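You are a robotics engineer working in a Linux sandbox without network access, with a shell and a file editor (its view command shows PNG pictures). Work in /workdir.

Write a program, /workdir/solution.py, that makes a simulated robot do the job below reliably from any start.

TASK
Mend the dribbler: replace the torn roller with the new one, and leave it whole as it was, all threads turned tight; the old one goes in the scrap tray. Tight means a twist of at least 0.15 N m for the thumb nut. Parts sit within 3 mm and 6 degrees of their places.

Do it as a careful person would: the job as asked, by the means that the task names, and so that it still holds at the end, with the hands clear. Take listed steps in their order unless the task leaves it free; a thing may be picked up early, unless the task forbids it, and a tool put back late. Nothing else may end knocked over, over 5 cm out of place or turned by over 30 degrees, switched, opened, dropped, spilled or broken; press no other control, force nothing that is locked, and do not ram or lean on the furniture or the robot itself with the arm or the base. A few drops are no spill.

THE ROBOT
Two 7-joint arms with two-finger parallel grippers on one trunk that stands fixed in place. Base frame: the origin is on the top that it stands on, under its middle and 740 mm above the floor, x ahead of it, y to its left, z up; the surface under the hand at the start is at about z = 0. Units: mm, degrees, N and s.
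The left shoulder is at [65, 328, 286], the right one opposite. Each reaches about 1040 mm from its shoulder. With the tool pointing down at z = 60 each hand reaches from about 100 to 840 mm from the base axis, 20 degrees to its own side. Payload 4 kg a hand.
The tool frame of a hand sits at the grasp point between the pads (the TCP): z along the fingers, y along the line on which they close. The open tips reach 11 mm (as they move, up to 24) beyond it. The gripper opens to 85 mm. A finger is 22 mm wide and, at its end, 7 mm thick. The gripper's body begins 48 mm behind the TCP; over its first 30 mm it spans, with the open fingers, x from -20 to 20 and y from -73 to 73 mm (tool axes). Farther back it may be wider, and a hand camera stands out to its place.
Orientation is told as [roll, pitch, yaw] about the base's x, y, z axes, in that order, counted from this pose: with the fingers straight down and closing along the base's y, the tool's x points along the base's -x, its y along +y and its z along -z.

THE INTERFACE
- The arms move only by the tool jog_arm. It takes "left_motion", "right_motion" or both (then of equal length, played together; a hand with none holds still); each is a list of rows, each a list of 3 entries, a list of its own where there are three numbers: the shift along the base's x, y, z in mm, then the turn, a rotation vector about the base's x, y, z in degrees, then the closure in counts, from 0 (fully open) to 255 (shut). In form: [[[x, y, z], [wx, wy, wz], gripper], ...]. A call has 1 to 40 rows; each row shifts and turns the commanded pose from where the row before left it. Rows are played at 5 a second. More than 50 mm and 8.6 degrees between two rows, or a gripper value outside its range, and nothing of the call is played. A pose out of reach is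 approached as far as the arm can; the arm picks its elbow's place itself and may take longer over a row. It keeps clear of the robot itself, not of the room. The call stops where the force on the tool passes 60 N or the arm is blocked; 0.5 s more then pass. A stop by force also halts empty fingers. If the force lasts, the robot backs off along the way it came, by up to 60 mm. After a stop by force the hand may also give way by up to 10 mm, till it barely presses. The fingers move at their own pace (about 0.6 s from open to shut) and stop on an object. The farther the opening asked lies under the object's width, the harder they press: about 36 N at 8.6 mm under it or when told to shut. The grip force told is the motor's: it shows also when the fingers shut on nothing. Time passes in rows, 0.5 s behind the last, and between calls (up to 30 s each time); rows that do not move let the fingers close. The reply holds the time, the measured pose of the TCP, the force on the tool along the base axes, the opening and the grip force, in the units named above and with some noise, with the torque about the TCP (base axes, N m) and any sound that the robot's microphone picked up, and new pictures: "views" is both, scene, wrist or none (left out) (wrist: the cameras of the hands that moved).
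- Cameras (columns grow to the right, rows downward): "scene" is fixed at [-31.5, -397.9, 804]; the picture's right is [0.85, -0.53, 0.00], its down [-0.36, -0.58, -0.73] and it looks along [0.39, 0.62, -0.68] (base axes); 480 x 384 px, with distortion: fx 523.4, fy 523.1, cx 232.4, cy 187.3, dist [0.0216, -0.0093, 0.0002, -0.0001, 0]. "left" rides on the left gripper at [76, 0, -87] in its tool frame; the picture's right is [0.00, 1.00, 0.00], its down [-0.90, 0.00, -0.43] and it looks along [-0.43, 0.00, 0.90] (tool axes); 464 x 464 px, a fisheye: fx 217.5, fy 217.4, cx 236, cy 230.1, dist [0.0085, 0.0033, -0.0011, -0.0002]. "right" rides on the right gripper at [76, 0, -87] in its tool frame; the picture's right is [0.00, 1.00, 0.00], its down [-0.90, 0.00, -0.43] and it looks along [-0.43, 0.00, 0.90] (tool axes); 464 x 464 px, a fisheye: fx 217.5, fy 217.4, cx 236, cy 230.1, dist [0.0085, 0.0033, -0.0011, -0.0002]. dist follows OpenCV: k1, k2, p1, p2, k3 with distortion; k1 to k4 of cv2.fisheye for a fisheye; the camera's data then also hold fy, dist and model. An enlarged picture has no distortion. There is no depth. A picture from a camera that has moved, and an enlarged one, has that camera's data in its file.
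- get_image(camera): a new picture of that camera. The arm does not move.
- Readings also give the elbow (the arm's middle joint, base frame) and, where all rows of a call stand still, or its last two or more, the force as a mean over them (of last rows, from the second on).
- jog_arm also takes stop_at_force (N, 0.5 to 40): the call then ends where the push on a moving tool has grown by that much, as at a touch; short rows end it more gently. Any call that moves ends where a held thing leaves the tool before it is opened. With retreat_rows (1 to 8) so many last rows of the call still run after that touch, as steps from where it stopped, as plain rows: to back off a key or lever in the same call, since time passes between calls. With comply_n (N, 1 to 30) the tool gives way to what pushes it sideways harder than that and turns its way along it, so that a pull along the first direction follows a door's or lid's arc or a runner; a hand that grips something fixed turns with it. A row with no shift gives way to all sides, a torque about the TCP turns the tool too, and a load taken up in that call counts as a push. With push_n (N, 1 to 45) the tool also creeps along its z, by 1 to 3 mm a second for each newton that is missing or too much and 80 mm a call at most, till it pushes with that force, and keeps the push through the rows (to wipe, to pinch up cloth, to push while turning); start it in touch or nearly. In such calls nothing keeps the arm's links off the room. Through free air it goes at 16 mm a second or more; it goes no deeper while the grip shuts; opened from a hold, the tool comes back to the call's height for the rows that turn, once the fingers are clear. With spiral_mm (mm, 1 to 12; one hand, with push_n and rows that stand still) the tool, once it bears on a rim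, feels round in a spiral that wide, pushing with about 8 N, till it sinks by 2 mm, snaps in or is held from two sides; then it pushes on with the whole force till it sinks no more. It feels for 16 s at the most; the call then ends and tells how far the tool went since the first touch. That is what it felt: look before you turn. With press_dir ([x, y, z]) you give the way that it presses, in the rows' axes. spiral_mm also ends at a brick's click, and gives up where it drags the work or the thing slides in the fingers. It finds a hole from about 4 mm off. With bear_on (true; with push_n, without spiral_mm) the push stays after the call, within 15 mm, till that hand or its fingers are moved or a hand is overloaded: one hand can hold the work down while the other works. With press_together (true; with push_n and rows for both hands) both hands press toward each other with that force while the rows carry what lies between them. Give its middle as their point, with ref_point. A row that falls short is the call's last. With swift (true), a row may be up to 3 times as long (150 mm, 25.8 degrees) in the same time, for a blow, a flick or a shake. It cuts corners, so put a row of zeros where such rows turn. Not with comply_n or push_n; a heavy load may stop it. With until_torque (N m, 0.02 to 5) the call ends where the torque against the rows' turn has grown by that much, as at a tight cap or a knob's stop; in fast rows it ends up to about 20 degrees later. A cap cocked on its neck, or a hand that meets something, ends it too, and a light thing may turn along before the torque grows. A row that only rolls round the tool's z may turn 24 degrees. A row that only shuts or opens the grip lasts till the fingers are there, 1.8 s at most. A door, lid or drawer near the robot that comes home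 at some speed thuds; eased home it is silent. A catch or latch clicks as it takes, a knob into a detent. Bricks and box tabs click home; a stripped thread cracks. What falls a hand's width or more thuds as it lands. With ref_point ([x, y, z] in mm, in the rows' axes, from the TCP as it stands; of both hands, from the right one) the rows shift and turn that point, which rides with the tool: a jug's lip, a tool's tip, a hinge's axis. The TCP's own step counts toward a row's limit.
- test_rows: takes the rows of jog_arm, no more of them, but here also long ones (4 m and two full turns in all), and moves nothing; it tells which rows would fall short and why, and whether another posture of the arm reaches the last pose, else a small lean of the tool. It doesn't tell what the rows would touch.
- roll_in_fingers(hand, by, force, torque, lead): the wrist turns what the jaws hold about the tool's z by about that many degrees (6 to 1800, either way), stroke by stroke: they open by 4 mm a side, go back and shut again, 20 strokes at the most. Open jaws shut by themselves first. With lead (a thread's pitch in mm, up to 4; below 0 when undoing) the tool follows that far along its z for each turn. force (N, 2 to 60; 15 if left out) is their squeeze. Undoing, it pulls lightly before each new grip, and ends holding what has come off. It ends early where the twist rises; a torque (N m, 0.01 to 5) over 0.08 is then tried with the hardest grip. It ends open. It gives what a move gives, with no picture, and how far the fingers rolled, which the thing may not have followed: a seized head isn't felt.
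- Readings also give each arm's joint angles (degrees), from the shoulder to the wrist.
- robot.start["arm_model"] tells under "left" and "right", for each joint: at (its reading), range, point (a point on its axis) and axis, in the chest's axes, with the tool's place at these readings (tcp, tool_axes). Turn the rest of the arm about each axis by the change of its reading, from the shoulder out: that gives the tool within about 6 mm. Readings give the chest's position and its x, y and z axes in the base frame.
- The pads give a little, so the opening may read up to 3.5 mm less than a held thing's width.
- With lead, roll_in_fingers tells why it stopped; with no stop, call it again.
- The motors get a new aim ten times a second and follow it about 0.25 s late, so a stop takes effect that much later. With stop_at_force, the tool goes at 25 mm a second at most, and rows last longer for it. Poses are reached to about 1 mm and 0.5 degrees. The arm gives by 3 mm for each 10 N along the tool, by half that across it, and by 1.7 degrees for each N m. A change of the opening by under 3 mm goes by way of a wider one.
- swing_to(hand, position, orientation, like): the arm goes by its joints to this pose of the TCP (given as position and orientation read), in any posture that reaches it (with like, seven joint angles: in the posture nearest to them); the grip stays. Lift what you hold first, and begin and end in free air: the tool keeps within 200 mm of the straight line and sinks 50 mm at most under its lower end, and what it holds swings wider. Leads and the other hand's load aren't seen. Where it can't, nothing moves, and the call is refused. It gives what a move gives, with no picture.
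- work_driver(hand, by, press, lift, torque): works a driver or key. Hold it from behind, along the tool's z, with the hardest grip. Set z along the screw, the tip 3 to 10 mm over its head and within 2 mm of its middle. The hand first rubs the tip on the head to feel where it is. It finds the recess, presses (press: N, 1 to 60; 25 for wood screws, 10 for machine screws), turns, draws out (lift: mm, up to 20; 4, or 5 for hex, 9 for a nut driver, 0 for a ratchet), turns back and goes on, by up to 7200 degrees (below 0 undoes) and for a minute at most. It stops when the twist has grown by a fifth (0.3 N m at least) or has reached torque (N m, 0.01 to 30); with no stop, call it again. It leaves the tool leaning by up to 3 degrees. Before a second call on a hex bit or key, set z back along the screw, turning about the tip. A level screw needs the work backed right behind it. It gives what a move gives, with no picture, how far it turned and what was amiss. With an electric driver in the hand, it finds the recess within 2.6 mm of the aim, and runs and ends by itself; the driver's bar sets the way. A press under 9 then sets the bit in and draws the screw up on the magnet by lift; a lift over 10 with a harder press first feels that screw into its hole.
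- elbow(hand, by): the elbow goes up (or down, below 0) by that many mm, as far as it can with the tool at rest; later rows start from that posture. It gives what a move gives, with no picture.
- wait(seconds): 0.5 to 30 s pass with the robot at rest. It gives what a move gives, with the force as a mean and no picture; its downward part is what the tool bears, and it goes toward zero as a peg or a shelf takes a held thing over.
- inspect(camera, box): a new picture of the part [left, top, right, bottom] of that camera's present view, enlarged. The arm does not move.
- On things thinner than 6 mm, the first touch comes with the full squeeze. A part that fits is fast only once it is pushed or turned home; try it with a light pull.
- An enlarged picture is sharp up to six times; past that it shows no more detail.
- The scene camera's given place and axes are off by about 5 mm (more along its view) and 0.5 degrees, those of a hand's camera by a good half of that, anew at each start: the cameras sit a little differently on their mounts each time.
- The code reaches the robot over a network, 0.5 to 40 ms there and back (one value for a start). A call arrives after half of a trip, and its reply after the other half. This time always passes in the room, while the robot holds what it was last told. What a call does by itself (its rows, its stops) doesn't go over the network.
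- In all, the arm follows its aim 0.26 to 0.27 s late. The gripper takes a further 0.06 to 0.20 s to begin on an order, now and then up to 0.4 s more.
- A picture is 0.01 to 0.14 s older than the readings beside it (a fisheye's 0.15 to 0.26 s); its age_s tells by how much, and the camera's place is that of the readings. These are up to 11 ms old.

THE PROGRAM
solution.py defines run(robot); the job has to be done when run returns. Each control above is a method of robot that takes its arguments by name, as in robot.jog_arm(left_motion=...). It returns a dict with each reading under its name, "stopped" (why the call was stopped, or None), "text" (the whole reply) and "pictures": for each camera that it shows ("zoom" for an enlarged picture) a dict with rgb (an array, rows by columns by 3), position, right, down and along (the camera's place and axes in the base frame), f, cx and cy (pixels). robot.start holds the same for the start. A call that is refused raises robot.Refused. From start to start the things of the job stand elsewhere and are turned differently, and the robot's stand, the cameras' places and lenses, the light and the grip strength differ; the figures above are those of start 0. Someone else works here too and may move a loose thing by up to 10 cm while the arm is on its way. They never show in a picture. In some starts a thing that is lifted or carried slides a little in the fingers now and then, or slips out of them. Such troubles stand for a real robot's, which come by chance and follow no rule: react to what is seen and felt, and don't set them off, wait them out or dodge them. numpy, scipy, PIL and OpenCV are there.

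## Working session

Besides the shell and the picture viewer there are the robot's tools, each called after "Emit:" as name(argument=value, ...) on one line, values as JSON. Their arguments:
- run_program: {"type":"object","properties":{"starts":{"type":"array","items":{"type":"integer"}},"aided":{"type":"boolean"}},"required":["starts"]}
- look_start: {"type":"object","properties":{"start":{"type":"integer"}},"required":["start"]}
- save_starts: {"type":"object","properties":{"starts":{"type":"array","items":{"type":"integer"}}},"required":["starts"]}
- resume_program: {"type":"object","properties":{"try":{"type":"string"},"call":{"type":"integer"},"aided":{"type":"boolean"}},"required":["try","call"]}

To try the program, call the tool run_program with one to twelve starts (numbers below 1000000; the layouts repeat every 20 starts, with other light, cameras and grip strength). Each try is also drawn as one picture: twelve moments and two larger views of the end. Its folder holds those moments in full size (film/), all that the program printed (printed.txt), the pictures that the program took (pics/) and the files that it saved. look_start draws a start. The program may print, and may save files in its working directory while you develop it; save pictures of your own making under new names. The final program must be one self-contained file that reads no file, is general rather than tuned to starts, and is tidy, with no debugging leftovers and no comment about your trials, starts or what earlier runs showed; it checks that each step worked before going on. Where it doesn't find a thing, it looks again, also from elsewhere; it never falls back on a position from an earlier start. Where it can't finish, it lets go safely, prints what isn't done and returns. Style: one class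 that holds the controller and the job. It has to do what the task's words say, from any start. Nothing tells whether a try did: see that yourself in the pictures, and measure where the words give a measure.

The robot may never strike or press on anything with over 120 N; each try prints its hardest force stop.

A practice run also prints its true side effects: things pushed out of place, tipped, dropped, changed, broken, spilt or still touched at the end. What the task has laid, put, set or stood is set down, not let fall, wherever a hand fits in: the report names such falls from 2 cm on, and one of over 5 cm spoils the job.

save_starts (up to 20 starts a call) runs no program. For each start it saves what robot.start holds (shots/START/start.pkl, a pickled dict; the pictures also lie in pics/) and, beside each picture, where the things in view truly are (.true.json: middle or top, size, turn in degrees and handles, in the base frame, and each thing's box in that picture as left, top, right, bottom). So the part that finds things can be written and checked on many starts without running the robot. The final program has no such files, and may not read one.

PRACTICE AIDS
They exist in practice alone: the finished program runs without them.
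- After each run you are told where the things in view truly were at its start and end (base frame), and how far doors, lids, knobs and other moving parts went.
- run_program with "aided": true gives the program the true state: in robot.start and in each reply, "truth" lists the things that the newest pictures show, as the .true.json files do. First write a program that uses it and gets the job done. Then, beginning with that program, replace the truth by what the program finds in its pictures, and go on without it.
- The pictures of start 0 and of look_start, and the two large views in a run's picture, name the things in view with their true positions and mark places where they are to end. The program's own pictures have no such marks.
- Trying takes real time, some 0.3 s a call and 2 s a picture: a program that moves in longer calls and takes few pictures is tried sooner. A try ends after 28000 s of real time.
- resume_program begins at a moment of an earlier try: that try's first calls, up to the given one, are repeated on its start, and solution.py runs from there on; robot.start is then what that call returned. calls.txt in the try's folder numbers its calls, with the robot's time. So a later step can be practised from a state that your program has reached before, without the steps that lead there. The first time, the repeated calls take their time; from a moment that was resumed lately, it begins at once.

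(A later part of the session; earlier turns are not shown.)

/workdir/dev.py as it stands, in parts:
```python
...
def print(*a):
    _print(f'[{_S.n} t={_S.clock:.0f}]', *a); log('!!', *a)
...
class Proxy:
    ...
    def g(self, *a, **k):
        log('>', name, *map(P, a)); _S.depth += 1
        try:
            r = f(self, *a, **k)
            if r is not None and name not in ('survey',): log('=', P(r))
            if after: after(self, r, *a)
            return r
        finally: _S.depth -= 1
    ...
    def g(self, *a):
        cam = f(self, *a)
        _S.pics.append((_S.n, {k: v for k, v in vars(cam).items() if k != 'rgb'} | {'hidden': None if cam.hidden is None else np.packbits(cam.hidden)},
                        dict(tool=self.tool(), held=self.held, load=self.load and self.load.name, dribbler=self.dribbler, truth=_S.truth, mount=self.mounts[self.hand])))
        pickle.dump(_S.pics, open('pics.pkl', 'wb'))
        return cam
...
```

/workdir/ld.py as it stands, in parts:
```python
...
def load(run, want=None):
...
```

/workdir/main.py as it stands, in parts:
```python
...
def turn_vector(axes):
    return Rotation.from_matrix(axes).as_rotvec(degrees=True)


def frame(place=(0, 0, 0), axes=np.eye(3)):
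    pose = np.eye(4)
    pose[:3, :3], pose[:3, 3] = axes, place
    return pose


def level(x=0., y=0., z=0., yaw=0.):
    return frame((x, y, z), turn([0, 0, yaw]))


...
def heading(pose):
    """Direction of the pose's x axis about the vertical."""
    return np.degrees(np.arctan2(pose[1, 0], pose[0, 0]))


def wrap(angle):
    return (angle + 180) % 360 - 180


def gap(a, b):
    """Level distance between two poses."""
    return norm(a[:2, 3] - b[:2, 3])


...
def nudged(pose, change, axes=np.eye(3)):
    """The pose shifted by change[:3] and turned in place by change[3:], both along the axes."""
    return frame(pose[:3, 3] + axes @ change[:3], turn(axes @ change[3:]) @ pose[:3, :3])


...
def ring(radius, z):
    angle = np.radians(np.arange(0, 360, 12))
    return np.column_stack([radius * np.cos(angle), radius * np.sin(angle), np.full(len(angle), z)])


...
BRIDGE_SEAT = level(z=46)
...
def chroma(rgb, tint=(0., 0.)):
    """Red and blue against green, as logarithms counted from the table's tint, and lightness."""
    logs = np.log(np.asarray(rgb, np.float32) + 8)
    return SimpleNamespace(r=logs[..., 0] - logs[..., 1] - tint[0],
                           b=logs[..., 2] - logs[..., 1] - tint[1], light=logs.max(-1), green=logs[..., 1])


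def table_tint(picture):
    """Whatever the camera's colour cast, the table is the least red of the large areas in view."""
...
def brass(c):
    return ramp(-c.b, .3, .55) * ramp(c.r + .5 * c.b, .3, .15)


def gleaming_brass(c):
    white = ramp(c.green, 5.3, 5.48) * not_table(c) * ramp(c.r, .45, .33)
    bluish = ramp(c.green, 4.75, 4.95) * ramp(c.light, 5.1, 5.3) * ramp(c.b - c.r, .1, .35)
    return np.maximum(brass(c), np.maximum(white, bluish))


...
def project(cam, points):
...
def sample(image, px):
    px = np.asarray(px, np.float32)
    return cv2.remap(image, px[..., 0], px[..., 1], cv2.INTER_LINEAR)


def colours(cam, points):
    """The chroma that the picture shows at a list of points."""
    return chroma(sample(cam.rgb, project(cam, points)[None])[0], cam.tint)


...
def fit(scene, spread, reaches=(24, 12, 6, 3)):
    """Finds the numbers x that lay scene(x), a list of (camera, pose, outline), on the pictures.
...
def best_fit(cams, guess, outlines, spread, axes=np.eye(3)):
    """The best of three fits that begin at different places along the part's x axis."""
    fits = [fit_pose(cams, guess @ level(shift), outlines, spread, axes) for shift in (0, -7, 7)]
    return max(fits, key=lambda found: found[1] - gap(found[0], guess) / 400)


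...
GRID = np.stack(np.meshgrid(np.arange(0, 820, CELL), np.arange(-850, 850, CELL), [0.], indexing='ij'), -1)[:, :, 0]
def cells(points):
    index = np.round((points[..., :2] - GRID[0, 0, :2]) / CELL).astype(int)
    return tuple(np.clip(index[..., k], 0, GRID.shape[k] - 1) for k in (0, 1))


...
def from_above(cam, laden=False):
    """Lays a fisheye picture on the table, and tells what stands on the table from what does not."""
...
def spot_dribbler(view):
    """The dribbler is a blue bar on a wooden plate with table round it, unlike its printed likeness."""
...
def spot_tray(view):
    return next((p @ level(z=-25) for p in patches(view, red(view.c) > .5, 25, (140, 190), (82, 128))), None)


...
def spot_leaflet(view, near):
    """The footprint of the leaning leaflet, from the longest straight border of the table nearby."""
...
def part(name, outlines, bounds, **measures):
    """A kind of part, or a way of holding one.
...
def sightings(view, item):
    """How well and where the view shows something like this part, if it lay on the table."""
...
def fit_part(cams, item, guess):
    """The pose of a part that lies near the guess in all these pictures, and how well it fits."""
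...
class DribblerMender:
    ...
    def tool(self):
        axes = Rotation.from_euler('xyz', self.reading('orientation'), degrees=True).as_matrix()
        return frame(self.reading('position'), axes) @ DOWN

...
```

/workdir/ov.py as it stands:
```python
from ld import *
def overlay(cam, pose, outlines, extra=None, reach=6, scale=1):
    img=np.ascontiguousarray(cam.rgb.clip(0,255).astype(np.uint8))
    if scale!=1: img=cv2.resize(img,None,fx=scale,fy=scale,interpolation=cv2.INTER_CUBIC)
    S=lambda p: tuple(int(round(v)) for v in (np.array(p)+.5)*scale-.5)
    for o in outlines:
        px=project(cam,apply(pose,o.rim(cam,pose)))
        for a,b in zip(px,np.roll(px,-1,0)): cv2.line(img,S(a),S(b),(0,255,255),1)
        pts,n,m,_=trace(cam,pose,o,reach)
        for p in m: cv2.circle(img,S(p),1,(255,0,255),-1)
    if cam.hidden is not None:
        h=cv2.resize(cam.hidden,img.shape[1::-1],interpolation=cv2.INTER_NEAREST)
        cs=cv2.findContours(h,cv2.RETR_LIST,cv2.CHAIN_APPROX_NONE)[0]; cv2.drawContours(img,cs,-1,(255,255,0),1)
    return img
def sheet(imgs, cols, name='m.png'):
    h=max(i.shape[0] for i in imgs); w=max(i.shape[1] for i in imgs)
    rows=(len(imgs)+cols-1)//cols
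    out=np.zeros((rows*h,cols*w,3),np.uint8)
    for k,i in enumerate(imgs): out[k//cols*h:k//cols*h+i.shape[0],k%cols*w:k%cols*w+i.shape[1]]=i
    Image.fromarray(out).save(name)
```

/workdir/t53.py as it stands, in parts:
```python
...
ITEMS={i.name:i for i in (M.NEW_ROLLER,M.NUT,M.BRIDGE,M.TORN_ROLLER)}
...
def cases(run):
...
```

Emit:
run_program(starts=[74,350,342,372,380,373,322,381,323,365,224,337], aided=true)

```text
start 74: the program ran to its end; ended at 708 s after 381 calls; force stops 0; side effects: none; picture: runs/058_start74/film.png
truly, at the start (base frame, mm): new roller middle [200.0, -131.0, 9.0], turned -42.0 degrees; bearing bridge middle [360.0, 100.0, 58.0], turned -90.0 degrees; thumb nut middle [372.0, 146.0, 62.0], turned -90.0 degrees; thumb nut middle [372.0, 54.0, 62.0], turned -90.0 degrees; torn roller middle [349.0, 100.0, 40.0], turned -90.0 degrees; scrap top [445.0, -135.0, 4.0], turned -90.0 degrees; leaflet middle [534.0, 188.0, 133.0], turned -80.0 degrees; scrap tray middle [445.0, -135.0, 15.0], turned -90.0 degrees; roller rest middle [300.0, -90.0, 6.0], turned -90.0 degrees
truly, at the end (base frame, mm): new roller middle [349.0, 101.0, 40.0], turned -90.0 degrees; bearing bridge middle [361.0, 100.0, 58.0], turned -90.0 degrees; thumb nut middle [372.0, 146.0, 62.0], turned -122.0 degrees; thumb nut middle [372.0, 54.0, 62.0], turned -131.0 degrees; torn roller middle [447.0, -135.0, 13.0], turned -90.0 degrees; scrap top [445.0, -135.0, 4.0], turned -90.0 degrees; leaflet middle [534.0, 188.0, 133.0], turned -80.0 degrees; roller rest middle [300.0, -90.0, 6.0], turned -90.0 degrees; scrap tray middle [445.0, -135.0, 15.0], turned -90.0 degrees
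[203 t=379] Trying again: the bridge has moved.
[379 t=706] The dribbler is mended.
[381 t=708] end

start 350: the program ran to its end; ended at 705 s after 373 calls; force stops 0; side effects: none; picture: runs/058_start350/film.png
truly, at the start (base frame, mm): new roller middle [320.0, 86.0, 18.0], turned 84.0 degrees; bearing bridge middle [360.0, 100.0, 58.0], turned -90.0 degrees; thumb nut middle [372.0, 146.0, 62.0], turned -90.0 degrees; thumb nut middle [372.0, 54.0, 62.0], turned -90.0 degrees; torn roller middle [349.0, 100.0, 40.0], turned -90.0 degrees; scrap top [445.0, -135.0, 4.0], turned -90.0 degrees; leaflet middle [534.0, 278.0, 133.0], turned -87.0 degrees; roller rest middle [300.0, -90.0, 6.0], turned -90.0 degrees; scrap tray middle [445.0, -135.0, 15.0], turned -90.0 degrees
truly, at the end (base frame, mm): new roller middle [349.0, 101.0, 40.0], turned -90.0 degrees; bearing bridge middle [359.0, 100.0, 58.0], turned -90.0 degrees; thumb nut middle [372.0, 146.0, 62.0], turned -131.0 degrees; thumb nut middle [372.0, 54.0, 62.0], turned -134.0 degrees; torn roller middle [443.0, -134.0, 13.0], turned -90.0 degrees; scrap top [445.0, -135.0, 4.0], turned -90.0 degrees; leaflet middle [534.0, 278.0, 133.0], turned -87.0 degrees; roller rest middle [300.0, -90.0, 6.0], turned -90.0 degrees; scrap tray middle [445.0, -135.0, 15.0], turned -90.0 degrees
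[371 t=702] The dribbler is mended.
[373 t=705] end

start 342: the program ran to its end; ended at 718 s after 374 calls; force stops 0; side effects: none; picture: runs/058_start342/film.png
truly, at the start (base frame, mm): new roller middle [382.0, 10.0, 9.0], turned 153.0 degrees; bearing bridge middle [325.0, -99.0, 58.0], turned -45.0 degrees; thumb nut middle [301.0, -58.0, 62.0], turned -45.0 degrees; thumb nut middle [366.0, -123.0, 62.0], turned -45.0 degrees; torn roller middle [318.0, -107.0, 40.0], turned -45.0 degrees; scrap top [552.0, -205.0, 4.0], turned -45.0 degrees; roller rest middle [417.0, -276.0, 6.0], turned -45.0 degrees; leaflet middle [424.0, 151.0, 133.0], turned -51.0 degrees; scrap tray middle [552.0, -205.0, 15.0], turned -45.0 degrees
truly, at the end (base frame, mm): new roller middle [318.0, -107.0, 40.0], turned -45.0 degrees; bearing bridge middle [325.0, -100.0, 58.0], turned -45.0 degrees; thumb nut middle [301.0, -58.0, 62.0], turned 158.0 degrees; thumb nut middle [366.0, -123.0, 62.0], turned -155.0 degrees; torn roller middle [553.0, -203.0, 13.0], turned -45.0 degrees; scrap top [552.0, -205.0, 4.0], turned -45.0 degrees; leaflet middle [424.0, 151.0, 133.0], turned -51.0 degrees; roller rest middle [417.0, -276.0, 6.0], turned -45.0 degrees; scrap tray middle [552.0, -205.0, 15.0], turned -45.0 degrees
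[148 t=323] Trying again: the bridge slipped out of the fingers.
[372 t=715] The dribbler is mended.
[374 t=718] end

start 372: the program ran to its end; ended at 775 s after 428 calls; force stops 0; side effects: none; picture: runs/058_start372/film.png
truly, at the start (base frame, mm): new roller middle [493.0, -121.0, 9.0], turned 166.0 degrees; bearing bridge middle [361.0, -134.0, 58.0], turned -45.0 degrees; thumb nut middle [337.0, -93.0, 62.0], turned -45.0 degrees; thumb nut middle [402.0, -158.0, 62.0], turned -45.0 degrees; torn roller middle [353.0, -142.0, 40.0], turned -45.0 degrees; scrap top [587.0, -240.0, 4.0], turned -45.0 degrees; leaflet middle [468.0, 117.0, 133.0], turned -44.0 degrees; roller rest middle [453.0, -311.0, 6.0], turned -45.0 degrees; scrap tray middle [587.0, -240.0, 15.0], turned -45.0 degrees
truly, at the end (base frame, mm): new roller middle [353.0, -142.0, 40.0], turned -45.0 degrees; bearing bridge middle [361.0, -135.0, 58.0], turned -45.0 degrees; thumb nut middle [337.0, -93.0, 62.0], turned -67.0 degrees; thumb nut middle [402.0, -158.0, 62.0], turned 169.0 degrees; torn roller middle [590.0, -239.0, 13.0], turned -45.0 degrees; scrap top [587.0, -240.0, 4.0], turned -45.0 degrees; leaflet middle [468.0, 117.0, 133.0], turned -44.0 degrees; roller rest middle [453.0, -311.0, 6.0], turned -45.0 degrees; scrap tray middle [587.0, -240.0, 15.0], turned -45.0 degrees
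[179 t=354] Trying again: the new roller has moved.
[233 t=432] Trying again: the bridge slipped out of the fingers.
[426 t=772] The dribbler is mended.
[428 t=775] end

start 380: the program ran to its end; ended at 708 s after 383 calls; force stops 0; side effects: none; picture: runs/058_start380/film.png
truly, at the start (base frame, mm): new roller middle [471.0, 82.0, 9.0], turned 40.0 degrees; bearing bridge middle [360.0, 100.0, 58.0], turned -90.0 degrees; thumb nut middle [372.0, 146.0, 62.0], turned -90.0 degrees; thumb nut middle [372.0, 54.0, 62.0], turned -90.0 degrees; scrap top [445.0, -135.0, 4.0], turned -90.0 degrees; leaflet middle [612.0, 300.0, 133.0], turned -91.0 degrees; roller rest middle [300.0, -90.0, 6.0], turned -90.0 degrees; scrap tray middle [445.0, -135.0, 15.0], turned -90.0 degrees
truly, at the end (base frame, mm): new roller middle [349.0, 101.0, 40.0], turned -90.0 degrees; bearing bridge middle [360.0, 101.0, 58.0], turned -90.0 degrees; thumb nut middle [372.0, 146.0, 62.0], turned -116.0 degrees; thumb nut middle [372.0, 54.0, 62.0], turned -104.0 degrees; torn roller middle [442.0, -136.0, 13.0], turned -90.0 degrees; scrap top [445.0, -135.0, 4.0], turned -90.0 degrees; leaflet middle [612.0, 300.0, 133.0], turned -91.0 degrees; roller rest middle [300.0, -90.0, 6.0], turned -90.0 degrees; scrap tray middle [445.0, -135.0, 15.0], turned -90.0 degrees
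[307 t=560] Trying again: the thumb nut has moved.
[381 t=706] The dribbler is mended.
[383 t=708] end

start 373: the program ran to its end; ended at 699 s after 377 calls; force stops 0; side effects: none; picture: runs/058_start373/film.png
truly, at the start (base frame, mm): new roller middle [326.0, -30.0, 9.0], turned -179.0 degrees; bearing bridge middle [360.0, 100.0, 58.0], turned -90.0 degrees; thumb nut middle [372.0, 146.0, 62.0], turned -90.0 degrees; thumb nut middle [372.0, 54.0, 62.0], turned -90.0 degrees; torn roller middle [349.0, 100.0, 40.0], turned -90.0 degrees; scrap top [445.0, -135.0, 4.0], turned -90.0 degrees; leaflet middle [585.0, 185.0, 133.0], turned -85.0 degrees; roller rest middle [300.0, -90.0, 6.0], turned -90.0 degrees; scrap tray middle [445.0, -135.0, 15.0], turned -90.0 degrees
truly, at the end (base frame, mm): new roller middle [349.0, 101.0, 40.0], turned -90.0 degrees; bearing bridge middle [360.0, 99.0, 58.0], turned -90.0 degrees; thumb nut middle [372.0, 146.0, 62.0], turned -135.0 degrees; thumb nut middle [372.0, 54.0, 62.0], turned -141.0 degrees; torn roller middle [442.0, -135.0, 13.0], turned -90.0 degrees; scrap top [445.0, -135.0, 4.0], turned -90.0 degrees; leaflet middle [585.0, 185.0, 133.0], turned -85.0 degrees; roller rest middle [300.0, -90.0, 6.0], turned -90.0 degrees; scrap tray middle [445.0, -135.0, 15.0], turned -90.0 degrees
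[375 t=696] The dribbler is mended.
[377 t=699] end

start 322: the program ran to its end; ended at 720 s after 388 calls; force stops 0; side effects: none; picture: runs/058_start322/film.png
truly, at the start (base frame, mm): new roller middle [382.0, 10.0, 9.0], turned 153.0 degrees; bearing bridge middle [325.0, -99.0, 58.0], turned -45.0 degrees; thumb nut middle [301.0, -58.0, 62.0], turned -45.0 degrees; thumb nut middle [366.0, -123.0, 62.0], turned -45.0 degrees; torn roller middle [317.0, -107.0, 40.0], turned -45.0 degrees; scrap top [552.0, -205.0, 4.0], turned -45.0 degrees; leaflet middle [424.0, 150.0, 133.0], turned -51.0 degrees; roller rest middle [417.0, -276.0, 6.0], turned -45.0 degrees; scrap tray middle [552.0, -205.0, 15.0], turned -45.0 degrees
truly, at the end (base frame, mm): new roller middle [317.0, -106.0, 40.0], turned -45.0 degrees; bearing bridge middle [324.0, -99.0, 58.0], turned -45.0 degrees; thumb nut middle [301.0, -58.0, 62.0], turned 162.0 degrees; thumb nut middle [366.0, -123.0, 62.0], turned -169.0 degrees; torn roller middle [554.0, -203.0, 13.0], turned -45.0 degrees; scrap top [552.0, -205.0, 4.0], turned -45.0 degrees; leaflet middle [424.0, 150.0, 133.0], turned -51.0 degrees; roller rest middle [417.0, -276.0, 6.0], turned -45.0 degrees; scrap tray middle [552.0, -205.0, 15.0], turned -45.0 degrees
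[386 t=717] The dribbler is mended.
[388 t=720] end

start 381: the program ran to its end; ended at 710 s after 379 calls; force stops 0; side effects: none; picture: runs/058_start381/film.png
truly, at the start (base frame, mm): new roller middle [228.0, 89.0, 9.0], turned 142.0 degrees; bearing bridge middle [360.0, 100.0, 58.0], turned -90.0 degrees; thumb nut middle [372.0, 146.0, 62.0], turned -90.0 degrees; thumb nut middle [372.0, 54.0, 62.0], turned -90.0 degrees; torn roller middle [349.0, 100.0, 40.0], turned -90.0 degrees; scrap top [445.0, -135.0, 4.0], turned -90.0 degrees; leaflet middle [560.0, 250.0, 133.0], turned -98.0 degrees; scrap tray middle [445.0, -135.0, 15.0], turned -90.0 degrees; roller rest middle [183.0, -25.0, 6.0], turned -99.0 degrees
truly, at the end (base frame, mm): new roller middle [349.0, 101.0, 40.0], turned -90.0 degrees; bearing bridge middle [361.0, 100.0, 58.0], turned -90.0 degrees; thumb nut middle [372.0, 54.0, 62.0], turned -134.0 degrees; thumb nut middle [372.0, 146.0, 62.0], turned -112.0 degrees; torn roller middle [443.0, -134.0, 13.0], turned -90.0 degrees; scrap top [446.0, -135.0, 4.0], turned -90.0 degrees; leaflet middle [560.0, 250.0, 133.0], turned -98.0 degrees; roller rest middle [183.0, -25.0, 6.0], turned -99.0 degrees; scrap tray middle [446.0, -135.0, 15.0], turned -90.0 degrees
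[377 t=707] The dribbler is mended.
[379 t=710] end

start 323: the program ran to its end; ended at 779 s after 410 calls; force stops 0; side effects: none; picture: runs/058_start323/film.png
truly, at the start (base frame, mm): new roller middle [425.0, 90.0, 9.0], turned -101.0 degrees; bearing bridge middle [360.0, 100.0, 58.0], turned -90.0 degrees; thumb nut middle [372.0, 146.0, 62.0], turned -90.0 degrees; thumb nut middle [372.0, 54.0, 62.0], turned -90.0 degrees; torn roller middle [349.0, 100.0, 40.0], turned -90.0 degrees; scrap top [445.0, -135.0, 4.0], turned -90.0 degrees; leaflet middle [586.0, 189.0, 133.0], turned -83.0 degrees; scrap tray middle [445.0, -135.0, 15.0], turned -90.0 degrees; roller rest middle [300.0, -90.0, 6.0], turned -90.0 degrees
truly, at the end (base frame, mm): new roller middle [349.0, 101.0, 40.0], turned -90.0 degrees; bearing bridge middle [360.0, 99.0, 58.0], turned -90.0 degrees; thumb nut middle [372.0, 54.0, 62.0], turned 90.0 degrees; thumb nut middle [372.0, 146.0, 62.0], turned 74.0 degrees; torn roller middle [449.0, -134.0, 13.0], turned -90.0 degrees; scrap top [445.0, -135.0, 4.0], turned -90.0 degrees; leaflet middle [586.0, 189.0, 133.0], turned -83.0 degrees; roller rest middle [300.0, -90.0, 6.0], turned -90.0 degrees; scrap tray middle [445.0, -135.0, 15.0], turned -90.0 degrees
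[64 t=139] Trying again: the thumb nut slipped out of the fingers.
[408 t=776] The dribbler is mended.
[410 t=779] end

start 365: the program ran to its end; ended at 721 s after 386 calls; force stops 0; side effects: none; picture: runs/058_start365/film.png
truly, at the start (base frame, mm): new roller middle [380.0, -40.0, 9.0], turned -10.0 degrees; bearing bridge middle [360.0, 100.0, 58.0], turned -90.0 degrees; thumb nut middle [372.0, 146.0, 62.0], turned -90.0 degrees; thumb nut middle [372.0, 54.0, 62.0], turned -90.0 degrees; torn roller middle [349.0, 100.0, 40.0], turned -90.0 degrees; scrap top [445.0, -135.0, 4.0], turned -90.0 degrees; leaflet middle [522.0, 306.0, 133.0], turned -95.0 degrees; scrap tray middle [445.0, -135.0, 15.0], turned -90.0 degrees; roller rest middle [300.0, -90.0, 6.0], turned -90.0 degrees
truly, at the end (base frame, mm): new roller middle [349.0, 100.0, 40.0], turned -90.0 degrees; bearing bridge middle [361.0, 99.0, 58.0], turned -90.0 degrees; thumb nut middle [372.0, 146.0, 62.0], turned -145.0 degrees; thumb nut middle [372.0, 54.0, 62.0], turned -141.0 degrees; torn roller middle [448.0, -136.0, 13.0], turned -90.0 degrees; scrap top [445.0, -136.0, 4.0], turned -90.0 degrees; leaflet middle [522.0, 306.0, 133.0], turned -95.0 degrees; roller rest middle [300.0, -90.0, 6.0], turned -90.0 degrees; scrap tray middle [445.0, -136.0, 15.0], turned -90.0 degrees
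[384 t=719] The dribbler is mended.
[386 t=721] end

start 224: the program ran to its end; ended at 683 s after 367 calls; force stops 0; side effects: none; picture: runs/058_start224/film.png
truly, at the start (base frame, mm): new roller middle [244.0, 30.0, 9.0], turned -95.0 degrees; bearing bridge middle [360.0, 100.0, 58.0], turned -90.0 degrees; thumb nut middle [372.0, 146.0, 62.0], turned -90.0 degrees; thumb nut middle [372.0, 54.0, 62.0], turned -90.0 degrees; torn roller middle [349.0, 100.0, 40.0], turned -90.0 degrees; scrap top [445.0, -135.0, 4.0], turned -90.0 degrees; leaflet middle [552.0, 204.0, 133.0], turned -98.0 degrees; scrap tray middle [445.0, -135.0, 15.0], turned -90.0 degrees; roller rest middle [300.0, -90.0, 6.0], turned -90.0 degrees
truly, at the end (base frame, mm): new roller middle [349.0, 101.0, 40.0], turned -90.0 degrees; bearing bridge middle [360.0, 100.0, 58.0], turned -90.0 degrees; thumb nut middle [372.0, 146.0, 62.0], turned -143.0 degrees; thumb nut middle [372.0, 54.0, 62.0], turned -140.0 degrees; torn roller middle [442.0, -135.0, 13.0], turned -90.0 degrees; scrap top [445.0, -135.0, 4.0], turned -90.0 degrees; leaflet middle [552.0, 204.0, 133.0], turned -98.0 degrees; roller rest middle [300.0, -90.0, 6.0], turned -90.0 degrees; scrap tray middle [445.0, -135.0, 15.0], turned -90.0 degrees
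[365 t=680] The dribbler is mended.
[367 t=683] end

start 337: the program ran to its end; ended at 714 s after 398 calls; force stops 0; side effects: none; picture: runs/058_start337/film.png
truly, at the start (base frame, mm): new roller middle [395.0, 148.0, 9.0], turned -101.0 degrees; bearing bridge middle [310.0, 50.0, 58.0], turned -90.0 degrees; thumb nut middle [322.0, 96.0, 62.0], turned -90.0 degrees; thumb nut middle [322.0, 4.0, 62.0], turned -90.0 degrees; torn roller middle [299.0, 50.0, 40.0], turned -90.0 degrees; scrap top [395.0, -185.0, 4.0], turned -90.0 degrees; leaflet middle [543.0, 123.0, 133.0], turned -91.0 degrees; scrap tray middle [395.0, -185.0, 15.0], turned -90.0 degrees; roller rest middle [250.0, -140.0, 6.0], turned -90.0 degrees
truly, at the end (base frame, mm): new roller middle [299.0, 51.0, 40.0], turned -90.0 degrees; bearing bridge middle [310.0, 51.0, 58.0], turned -90.0 degrees; thumb nut middle [322.0, 96.0, 62.0], turned 67.0 degrees; thumb nut middle [322.0, 4.0, 62.0], turned -135.0 degrees; torn roller middle [392.0, -185.0, 13.0], turned -90.0 degrees; scrap top [395.0, -186.0, 4.0], turned -90.0 degrees; leaflet middle [543.0, 123.0, 133.0], turned -91.0 degrees; roller rest middle [250.0, -140.0, 6.0], turned -90.0 degrees; scrap tray middle [395.0, -186.0, 15.0], turned -90.0 degrees
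[396 t=711] The dribbler is mended.
[398 t=714] end
```

```bash
cd /workdir && cp main.py main_v10.py && cat ld.py; for f in t51.py t52.py; do echo "== $f"; cat $f | cut -c1-220; done
```

```text
from main import *
import pickle,glob
from PIL import Image
np.set_printoptions(precision=2,suppress=True,linewidth=190)
def load(run, want=None):
    p=pickle.load(open(f'runs/{run}/pics.pkl','rb'))
    fs=sorted(f for f in glob.glob(f'runs/{run}/pics/*.png') if '/000_' not in f)
    fs.sort(key=lambda f:int(f.split('/')[-1].split('_')[0]))
    out={}
    for (n,c,s),f in zip(p,fs[-len(p):] if len(fs)>len(p) else fs):
        if want and not want(n,c): continue
        cam=SimpleNamespace(**c); cam.rgb=np.array(Image.open(f).convert('RGB'),np.float32); cam.file=f
        if cam.hidden is not None: cam.hidden=np.unpackbits(cam.hidden)[:cam.rgb.shape[0]*cam.rgb.shape[1]].reshape(cam.rgb.shape[:2])
        out[n]=(cam,SimpleNamespace(**s))
    return out
== t51.py
from ld import *
import re,sys
seen={}
for f in sorted(glob.glob('runs/*/pics/000_right.png')+glob.glob('shots/*/pics/000_right.png')):
    s=int(re.search(r'(\d+)/pics',f).group(1)); seen[s]=f
rows=[]
for s,f in sorted(seen.items()):
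    rgb=np.array(Image.open(f).convert('RGB'),np.float32)
    part=rgb[60:250,100:360]; c=chroma(part); t=(c.r<-.04)&(c.b<-.12)&(c.light>4)
    med=np.median(part[t],0) if t.any() else np.zeros(3)
    g=cv2.cvtColor(part,cv2.COLOR_RGB2GRAY); noise=np.std((g-cv2.medianBlur(g,3))[ndimage.binary_erosion(t,iterations=6)])
    rows.append((s,med,np.median(c.r[t]),np.median(c.b[t]),t.mean(),noise))
for key,name in ((lambda r:r[1][1],'green'),(lambda r:r[2],'r'),(lambda r:r[3],'b'),(lambda r:r[5],'noise')):
    rs=sorted(rows,key=key); print(name)
    for r in rs[:5]+rs[-6:]: print('  ',r[0],r[1],np.round(r[2:],2))
== t52.py
# survey detectors under other exposures
from ld import *
import sys, copy, collections
from multiprocessing import Pool
def start_green(run):
    rgb=np.array(Image.open(f'runs/{run}/pics/000_right.png').convert('RGB'),np.float32)
    part=rgb[60:250,100:360]; c=chroma(part); t=(c.r<-.04)&(c.b<-.12)&(c.light>4)
    return np.median(part[t][:,1])
def gained(cam,g):
    c=copy.copy(cam); c.rgb=np.clip(cam.rgb*g,0,255); return c
import main_v8 as old
LEVELS=(100,205,220)
def detect(M,v,drib):
    out={}
    for it in (M.NEW_ROLLER,M.NUT,M.BRIDGE):
        out[it.name]=[p for m,p in M.sightings(v,it) if m>.62]
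    d=M.spot_dribbler(v); out['drib']=[d] if d is not None else []
    d=M.spot_tray(v); out['tray']=[d] if d is not None else []
    d=M.spot_leaflet(v,drib); out['leaf']=[d.pose] if d is not None else []
    return out
import main as new
def one(run):
    D=load(run,lambda n,c:c['dist'] is not None); g0=start_green(run); res=[]
    for n,(cam,s) in D.items():
        if s.dribbler is None or s.load or gap(s.tool,s.dribbler)>130: continue
        ref=detect(old,old.from_above(cam),s.dribbler)
        for L in (g0,)+LEVELS:
            got=detect(new,new.from_above(gained(cam,L/g0)),s.dribbler)
            for k in ref:
                near=lambda ps:[p for p in ps if gap(p,s.dribbler)<330]
                hit=[any(gap(p,q)<14 and (k not in ('drib',) or abs(wrap(heading(p)-heading(q)))<20) for q in got[k]) for p in near(ref[k])]
                extra=[q for q in near(got[k]) if not any(gap(p,q)<14 for p in ref[k])]
                res.append((run,n,0 if L==g0 else L,k,sum(hit),len(hit),len(extra),[q[:2,3].round().tolist() for q in extra]))
    return res
if __name__=='__main__':
    runs=[f'046_start{k}' for k in (48,42,296,269,219,283,277,271,40,279,231,230)]
    with Pool(2) as p: res=sum(p.map(one,runs),[])
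    pickle.dump(res,open('t52.pkl','wb'))
    T=collections.defaultdict(lambda:np.zeros(3,int))
    for r in res: T[r[3],r[2]]+=r[4:7]
    for k in dict.fromkeys(r[3] for r in res):
        print(f'{k:12}',*[f'{L}: {T[k,L][0]}/{T[k,L][1]} +{T[k,L][2]}   ' for L in (0,)+LEVELS])
```

```bash
cd /workdir && cat > t73.py <<'EOF'
# surveys and close-ups under other colour casts, against the truth
from ld import *
import sys, copy, collections, os
from multiprocessing import Pool
import main as M
from t53 import cases, ITEMS
CASTS={'nat':None,'warm':(.1,-.45,150),'warmbright':(.03,-.39,200),'cool':(-.42,-.1,150),'coolbright':(-.33,-.18,205),'cooldark':(-.33,-.18,90),'magenta':(-.05,-.1,150),'green':(-.28,-.42,150)}
def start(run):
    rgb=np.array(Image.open(f'runs/{run}/pics/000_right.png').convert('RGB'),np.float32)
    t=M.table_tint({'rgb':rgb}); part=rgb[60:250,100:360]; c=chroma(part,t)
    return rgb,np.median(part[np.hypot(c.r,c.b)<.1],0)
def caster(run,cast):
    if cast is None: return lambda cam:cam
    rgb,med=start(run); want=(cast[2]+8)*np.exp([cast[0],0,cast[1]])-8; g=(want/med).astype(np.float32)
    tint=M.table_tint({'rgb':np.clip(rgb*g,0,255)})
    def f(cam):
        c=copy.copy(cam); c.rgb=np.clip(cam.rgb*g,0,255); c.tint=tint; return c
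    return f
NAMES={'new roller':'new roller','thumb nut':'thumb nut','bridge':'bearing bridge','tray':'scrap tray'}
def one(run):
    D=load(run); res=[]; close=[]; rng=np.random.default_rng(1); CS=cases(run)
    for key,cast in CASTS.items():
        if cast and run not in MILD: continue
        f=caster(run,cast)
        for n,(cam,s) in D.items():
            if cam.dist is None or s.dribbler is None or s.load or gap(s.tool,s.dribbler)>130: continue
            v=M.from_above(f(cam))
            got={it.name:[p for m,p in M.sightings(v,it) if m>.62] for it in (M.NEW_ROLLER,M.NUT,M.BRIDGE)}
            d=M.spot_tray(v); got['tray']=[d] if d is not None else []
            for k,name in NAMES.items():
                ts=[frame(t['centre']) for t in s.truth if t['name']==name]
                loose=[t for t in ts if t[2,3]<30]
                hit=[any(gap(t,q)<16 for q in got[k]) for t in loose]
                extra=[q for q in got[k] if gap(q,s.dribbler)<330 and not any(gap(t,q)<35 for t in ts)]
                res.append((run,n,key,k,sum(hit),len(hit),len(extra),[q[:2,3].round().tolist() for q in extra]))
            b=[t for t in s.truth if t['name']=='bearing bridge' and t['centre'][2]>50]
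            if n<12 and b:
                d=M.spot_dribbler(v); res.append((run,n,key,'drib',int(d is not None and gap(d,frame(b[0]['centre']))<12 and abs(wrap(heading(d)-b[0]['yaw']-90))<15),1,0,[]))
            l=[t for t in s.truth if t['name']=='leaflet']
            if l:
                d=M.spot_leaflet(v,s.dribbler); res.append((run,n,key,'leaf',int(d is not None and abs(wrap(heading(d.pose)-l[0]['yaw']-90))<6),1,0,[]))
        for kind,name,ins,ref in CS:
            name=name or D[ins[0]][1].load; item=ITEMS[name]; d=rng.normal(size=6)
            cams=[f(D[n][0]) for n in ins]
            if kind=='loc':
                pose,q=M.fit_part(cams,item,nudged(ref,d*[3,3,1,0,0,2])); ok=q>.55
            else:
                s=D[ins[0]][1]
                pose,q=M.best_fit(cams,nudged(ref,d*[1.5,0,.7,0,1,0],s.tool[:3,:3]),item.outlines,[3,.4,3,.1,3,.4],s.tool[:3,:3]); ok=q>.4
            e=inv(ref)@pose; ang=norm(turn_vector(e[:3,:3])) if item is not M.NUT else np.degrees(np.arccos(np.clip(e[2,2],-1,1)))
            close.append((run,ins[0],key,kind+' '+name,ok,norm(e[:3,3]),ang,q))
        Z=sorted(n for n in D if D[n][0].dist is None); ns=Z[:6]; drib=D[Z[7]][1].dribbler; mount0=D[ns[0]][1].mount; mount1=D[Z[7]][1].mount; d0=D[ns[0]][1].dribbler
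        cams=[f(D[n][0]) for n in ns]
        def scene(x):
            pose, slip = d0 @ level(x[0], x[1], 0, x[2]), nudged(np.eye(4), x[3:])
            moved = [SimpleNamespace(**{**vars(cam), 'pose': cam.pose @ slip}) for cam in cams]
            return [(cam, *item) for cam in moved for item in ((pose, M.PLATE_OUTLINE), (pose @ BRIDGE_SEAT, M.BRIDGE_OUTLINE))]
        x,q=M.fit(scene,[8, 8, 5, 3, 3, 3, .5, .5, .5])
        e=inv(drib)@d0@level(x[0],x[1],0,x[2]); em=inv(mount1)@mount0@nudged(np.eye(4),x[3:])
        close.append((run,ns[0],key,'cal',q>.5,max(norm(e[:3,3]),norm(em[:3,3])),norm(turn_vector(e[:3,:3])),q))
    return res,close
MILD=[f'058_start{k}' for k in (381,365,224,337)]
if __name__=='__main__':
    runs=MILD+[r for r in sorted(os.listdir('runs')) if r.startswith('058') and r not in MILD]
    with Pool(2) as p: out=p.map(one,runs,1)
    res=sum((o[0] for o in out),[]); close=sum((o[1] for o in out),[])
    pickle.dump((res,close),open('t73.pkl','wb'))
    T=collections.defaultdict(lambda:np.zeros(3,int))
    for r in res: T[r[3],r[2]]+=r[4:7]
    for k in dict.fromkeys(r[3] for r in res):
        print(f'{k:12}',*[f'{L}: {T[k,L][0]}/{T[k,L][1]} +{T[k,L][2]}  ' for L in CASTS])
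    for r in res:
        if r[2]=='nat' and (r[4]<r[5] or r[6]): print(r)
    for k in dict.fromkeys(r[3] for r in close):
        print(f'{k:16}',end='')
        for L in CASTS:
            a=np.array([r[4:] for r in close if r[3]==k and r[2]==L],float).reshape(-1,4); g=a[:,0]>0
            if len(a): print(f'| {L} {g.sum()}/{len(a)} bad{np.sum(g&((a[:,1]>2)|(a[:,2]>4)))} q{a[:,3].min():.2f}',end=' ')
        print()
EOF
time OMP_NUM_THREADS=1 python3 t73.py
```

```text
new roller   nat: 73/75 +0   warm: 24/24 +0   warmbright: 20/24 +0   cool: 20/24 +0   coolbright: 19/24 +0   cooldark: 21/24 +0   magenta: 20/24 +0   green: 23/24 +0  
thumb nut    nat: 148/155 +14   warm: 47/48 +0   warmbright: 48/48 +49   cool: 48/48 +1   coolbright: 48/48 +54   cooldark: 32/48 +1   magenta: 40/48 +1   green: 48/48 +1  
bridge       nat: 40/40 +0   warm: 12/12 +8   warmbright: 12/12 +58   cool: 12/12 +0   coolbright: 12/12 +0   cooldark: 12/12 +0   magenta: 12/12 +0   green: 12/12 +0  
tray         nat: 115/115 +0   warm: 36/36 +0   warmbright: 36/36 +0   cool: 36/36 +0   coolbright: 36/36 +0   cooldark: 36/36 +0   magenta: 36/36 +0   green: 36/36 +0  
drib         nat: 12/12 +0   warm: 4/4 +0   warmbright: 3/4 +0   cool: 4/4 +0   coolbright: 4/4 +0   cooldark: 4/4 +0   magenta: 4/4 +0   green: 4/4 +0  
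leaf         nat: 115/115 +0   warm: 33/36 +0   warmbright: 25/36 +0   cool: 36/36 +0   coolbright: 36/36 +0   cooldark: 36/36 +0   magenta: 36/36 +0   green: 36/36 +0  
('058_start381', 72, 'nat', 'thumb nut', 0, 1, 0, [])
('058_start381', 194, 'nat', 'thumb nut', 1, 2, 0, [])
('058_start381', 226, 'nat', 'thumb nut', 1, 2, 0, [])
('058_start381', 305, 'nat', 'thumb nut', 0, 1, 0, [])
('058_start365', 71, 'nat', 'new roller', 0, 1, 0, [])
('058_start365', 195, 'nat', 'thumb nut', 2, 2, 1, [[356.0, 65.0]])
('058_start322', 201, 'nat', 'thumb nut', 2, 2, 1, [[342.0, -126.0]])
('058_start323', 71, 'nat', 'thumb nut', 0, 1, 0, [])
('058_start323', 164, 'nat', 'thumb nut', 1, 2, 0, [])
('058_start323', 198, 'nat', 'thumb nut', 2, 2, 1, [[354.0, 65.0]])
('058_start323', 334, 'nat', 'thumb nut', 0, 1, 0, [])
('058_start372', 29, 'nat', 'new roller', 0, 1, 0, [])
('058_start373', 74, 'nat', 'thumb nut', 1, 1, 3, [[201.0, -91.0], [132.0, -125.0], [122.0, -87.0]])
('058_start373', 119, 'nat', 'thumb nut', 2, 2, 4, [[199.0, -93.0], [152.0, -97.0], [131.0, -124.0], [119.0, -88.0]])
('058_start373', 145, 'nat', 'thumb nut', 2, 2, 3, [[201.0, -90.0], [130.0, -124.0], [118.0, -88.0]])
('058_start373', 161, 'nat', 'thumb nut', 2, 2, 1, [[181.0, -45.0]])
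loc bridge      | nat 38/38 bad0 q0.79 | warm 12/12 bad0 q0.79 | warmbright 12/12 bad0 q0.77 | cool 12/12 bad0 q0.79 | coolbright 12/12 bad1 q0.73 | cooldark 12/12 bad0 q0.79 | magenta 12/12 bad0 q0.79 | green 12/12 bad0 q0.79 
loc new roller  | nat 25/25 bad0 q0.93 | warm 8/8 bad0 q0.93 | warmbright 8/8 bad0 q0.92 | cool 8/8 bad0 q0.74 | coolbright 8/8 bad0 q0.93 | cooldark 8/8 bad0 q0.73 | magenta 8/8 bad0 q0.93 | green 8/8 bad0 q0.73 
held new roller | nat 12/12 bad0 q0.70 | warm 4/4 bad1 q0.69 | warmbright 4/4 bad0 q0.61 | cool 4/4 bad0 q0.75 | coolbright 4/4 bad0 q0.67 | cooldark 4/4 bad0 q0.73 | magenta 4/4 bad0 q0.69 | green 4/4 bad0 q0.74 
held bridge     | nat 12/12 bad0 q0.66 | warm 4/4 bad0 q0.62 | warmbright 4/4 bad0 q0.64 | cool 4/4 bad0 q0.68 | coolbright 4/4 bad0 q0.66 | cooldark 4/4 bad0 q0.68 | magenta 4/4 bad0 q0.67 | green 4/4 bad0 q0.66 
loc thumb nut   | nat 26/26 bad1 q0.95 | warm 8/8 bad0 q0.94 | warmbright 8/8 bad0 q0.89 | cool 8/8 bad0 q0.98 | coolbright 8/8 bad0 q0.90 | cooldark 8/8 bad0 q0.98 | magenta 8/8 bad0 q0.96 | green 8/8 bad0 q0.99 
held thumb nut  | nat 24/24 bad1 q0.90 | warm 8/8 bad0 q0.82 | warmbright 8/8 bad0 q0.83 | cool 8/8 bad0 q0.91 | coolbright 8/8 bad0 q0.89 | cooldark 8/8 bad0 q0.90 | magenta 8/8 bad0 q0.90 | green 8/8 bad0 q0.90 
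cal             | nat 12/12 bad0 q0.78 | warm 4/4 bad0 q0.73 | warmbright 4/4 bad0 q0.53 | cool 4/4 bad0 q0.79 | coolbright 4/4 bad0 q0.79 | cooldark 4/4 bad0 q0.79 | magenta 4/4 bad0 q0.80 | green 4/4 bad0 q0.80 
real	1m27.217s
user	2m26.858s
sys	0m2.012s
```

```bash
cd /workdir && cat > t74.py <<'EOF'
from ov import *
import main as M
from t73 import caster, CASTS
import sys
ims=[]
L=[('058_start381',72,'nat'),('058_start381',305,'nat'),('058_start323',71,'nat'),('058_start323',334,'nat')]
res,_=pickle.load(open('t73.pkl','rb'))
L+=[r[:3] for r in res if r[3]=='thumb nut' and r[4]<r[5] and r[2] in('cooldark','magenta') and '381' not in r[0]][::4]
for run,n,key in L:
    cam,s=load(run,lambda k,c:k==n)[n]; cam=caster(run,CASTS[key])(cam); v=M.from_above(cam)
    got=[p for m,p in M.sightings(v,M.NUT)]
    for t in s.truth:
        if t['name']=='thumb nut' and t['centre'][2]<30 and not any(gap(frame(t['centre']),q)<16 for q in got):
            at=np.array(t['centre'],float); i,j=cells(at); crop=lambda a:a[i-20:i+20,j-20:j+20]
            c=colours(cam,ring(5,2)+at); c2=colours(cam,ring(8,7)+at)
            print(run,n,key,at,'r',c2.r.mean().round(2),'b',c2.b.mean().round(2),'l',c2.light.mean().round(2),'gb',gleaming_brass(c).mean().round(2), 'table light',np.median(v.c.light[v.bare]).round(2))
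            g=lambda m:np.repeat((crop(m)*255).astype(np.uint8)[...,None],3,2)
            ims.append(np.vstack([cv2.resize(x,None,fx=5,fy=5,interpolation=cv2.INTER_NEAREST) for x in (crop(sample(cam.rgb,project(cam,GRID))).astype(np.uint8),g(~v.bare),g(brass(v.c)),g(gleaming_brass(v.c)))]))
sheet(ims,len(ims))
EOF
python3 t74.py
```

```text
058_start381 72 nat [340. -50.   7.] r 0.18 b -0.14 l 5.24 gb 0.0 table light 4.67
058_start381 305 nat [340. -50.   7.] r 0.19 b -0.16 l 5.32 gb 0.0 table light 4.75
058_start323 71 nat [219.  19.   7.] r 0.16 b 0.22 l 5.44 gb 0.2 table light 4.73
058_start323 334 nat [230.  -7.   7.] r 0.03 b 0.29 l 5.52 gb 0.98 table light 4.87
058_start365 71 cooldark [249.  50.   7.] r 0.16 b 0.11 l 5.12 gb 0.0 table light 4.59
058_start365 195 cooldark [249.  50.   7.] r 0.15 b 0.12 l 5.2 gb 0.0 table light 4.66
058_start365 158 magenta [249.  50.   7.] r 0.05 b 0.09 l 5.57 gb 0.36 table light 5.14
058_start337 150 cooldark [201.  -1.   7.] r 0.15 b 0.1 l 5.1 gb 0.0 table light 4.57
058_start337 73 magenta [201.  -1.   7.] r 0.03 b 0.05 l 5.57 gb 0.23 table light 5.14
```

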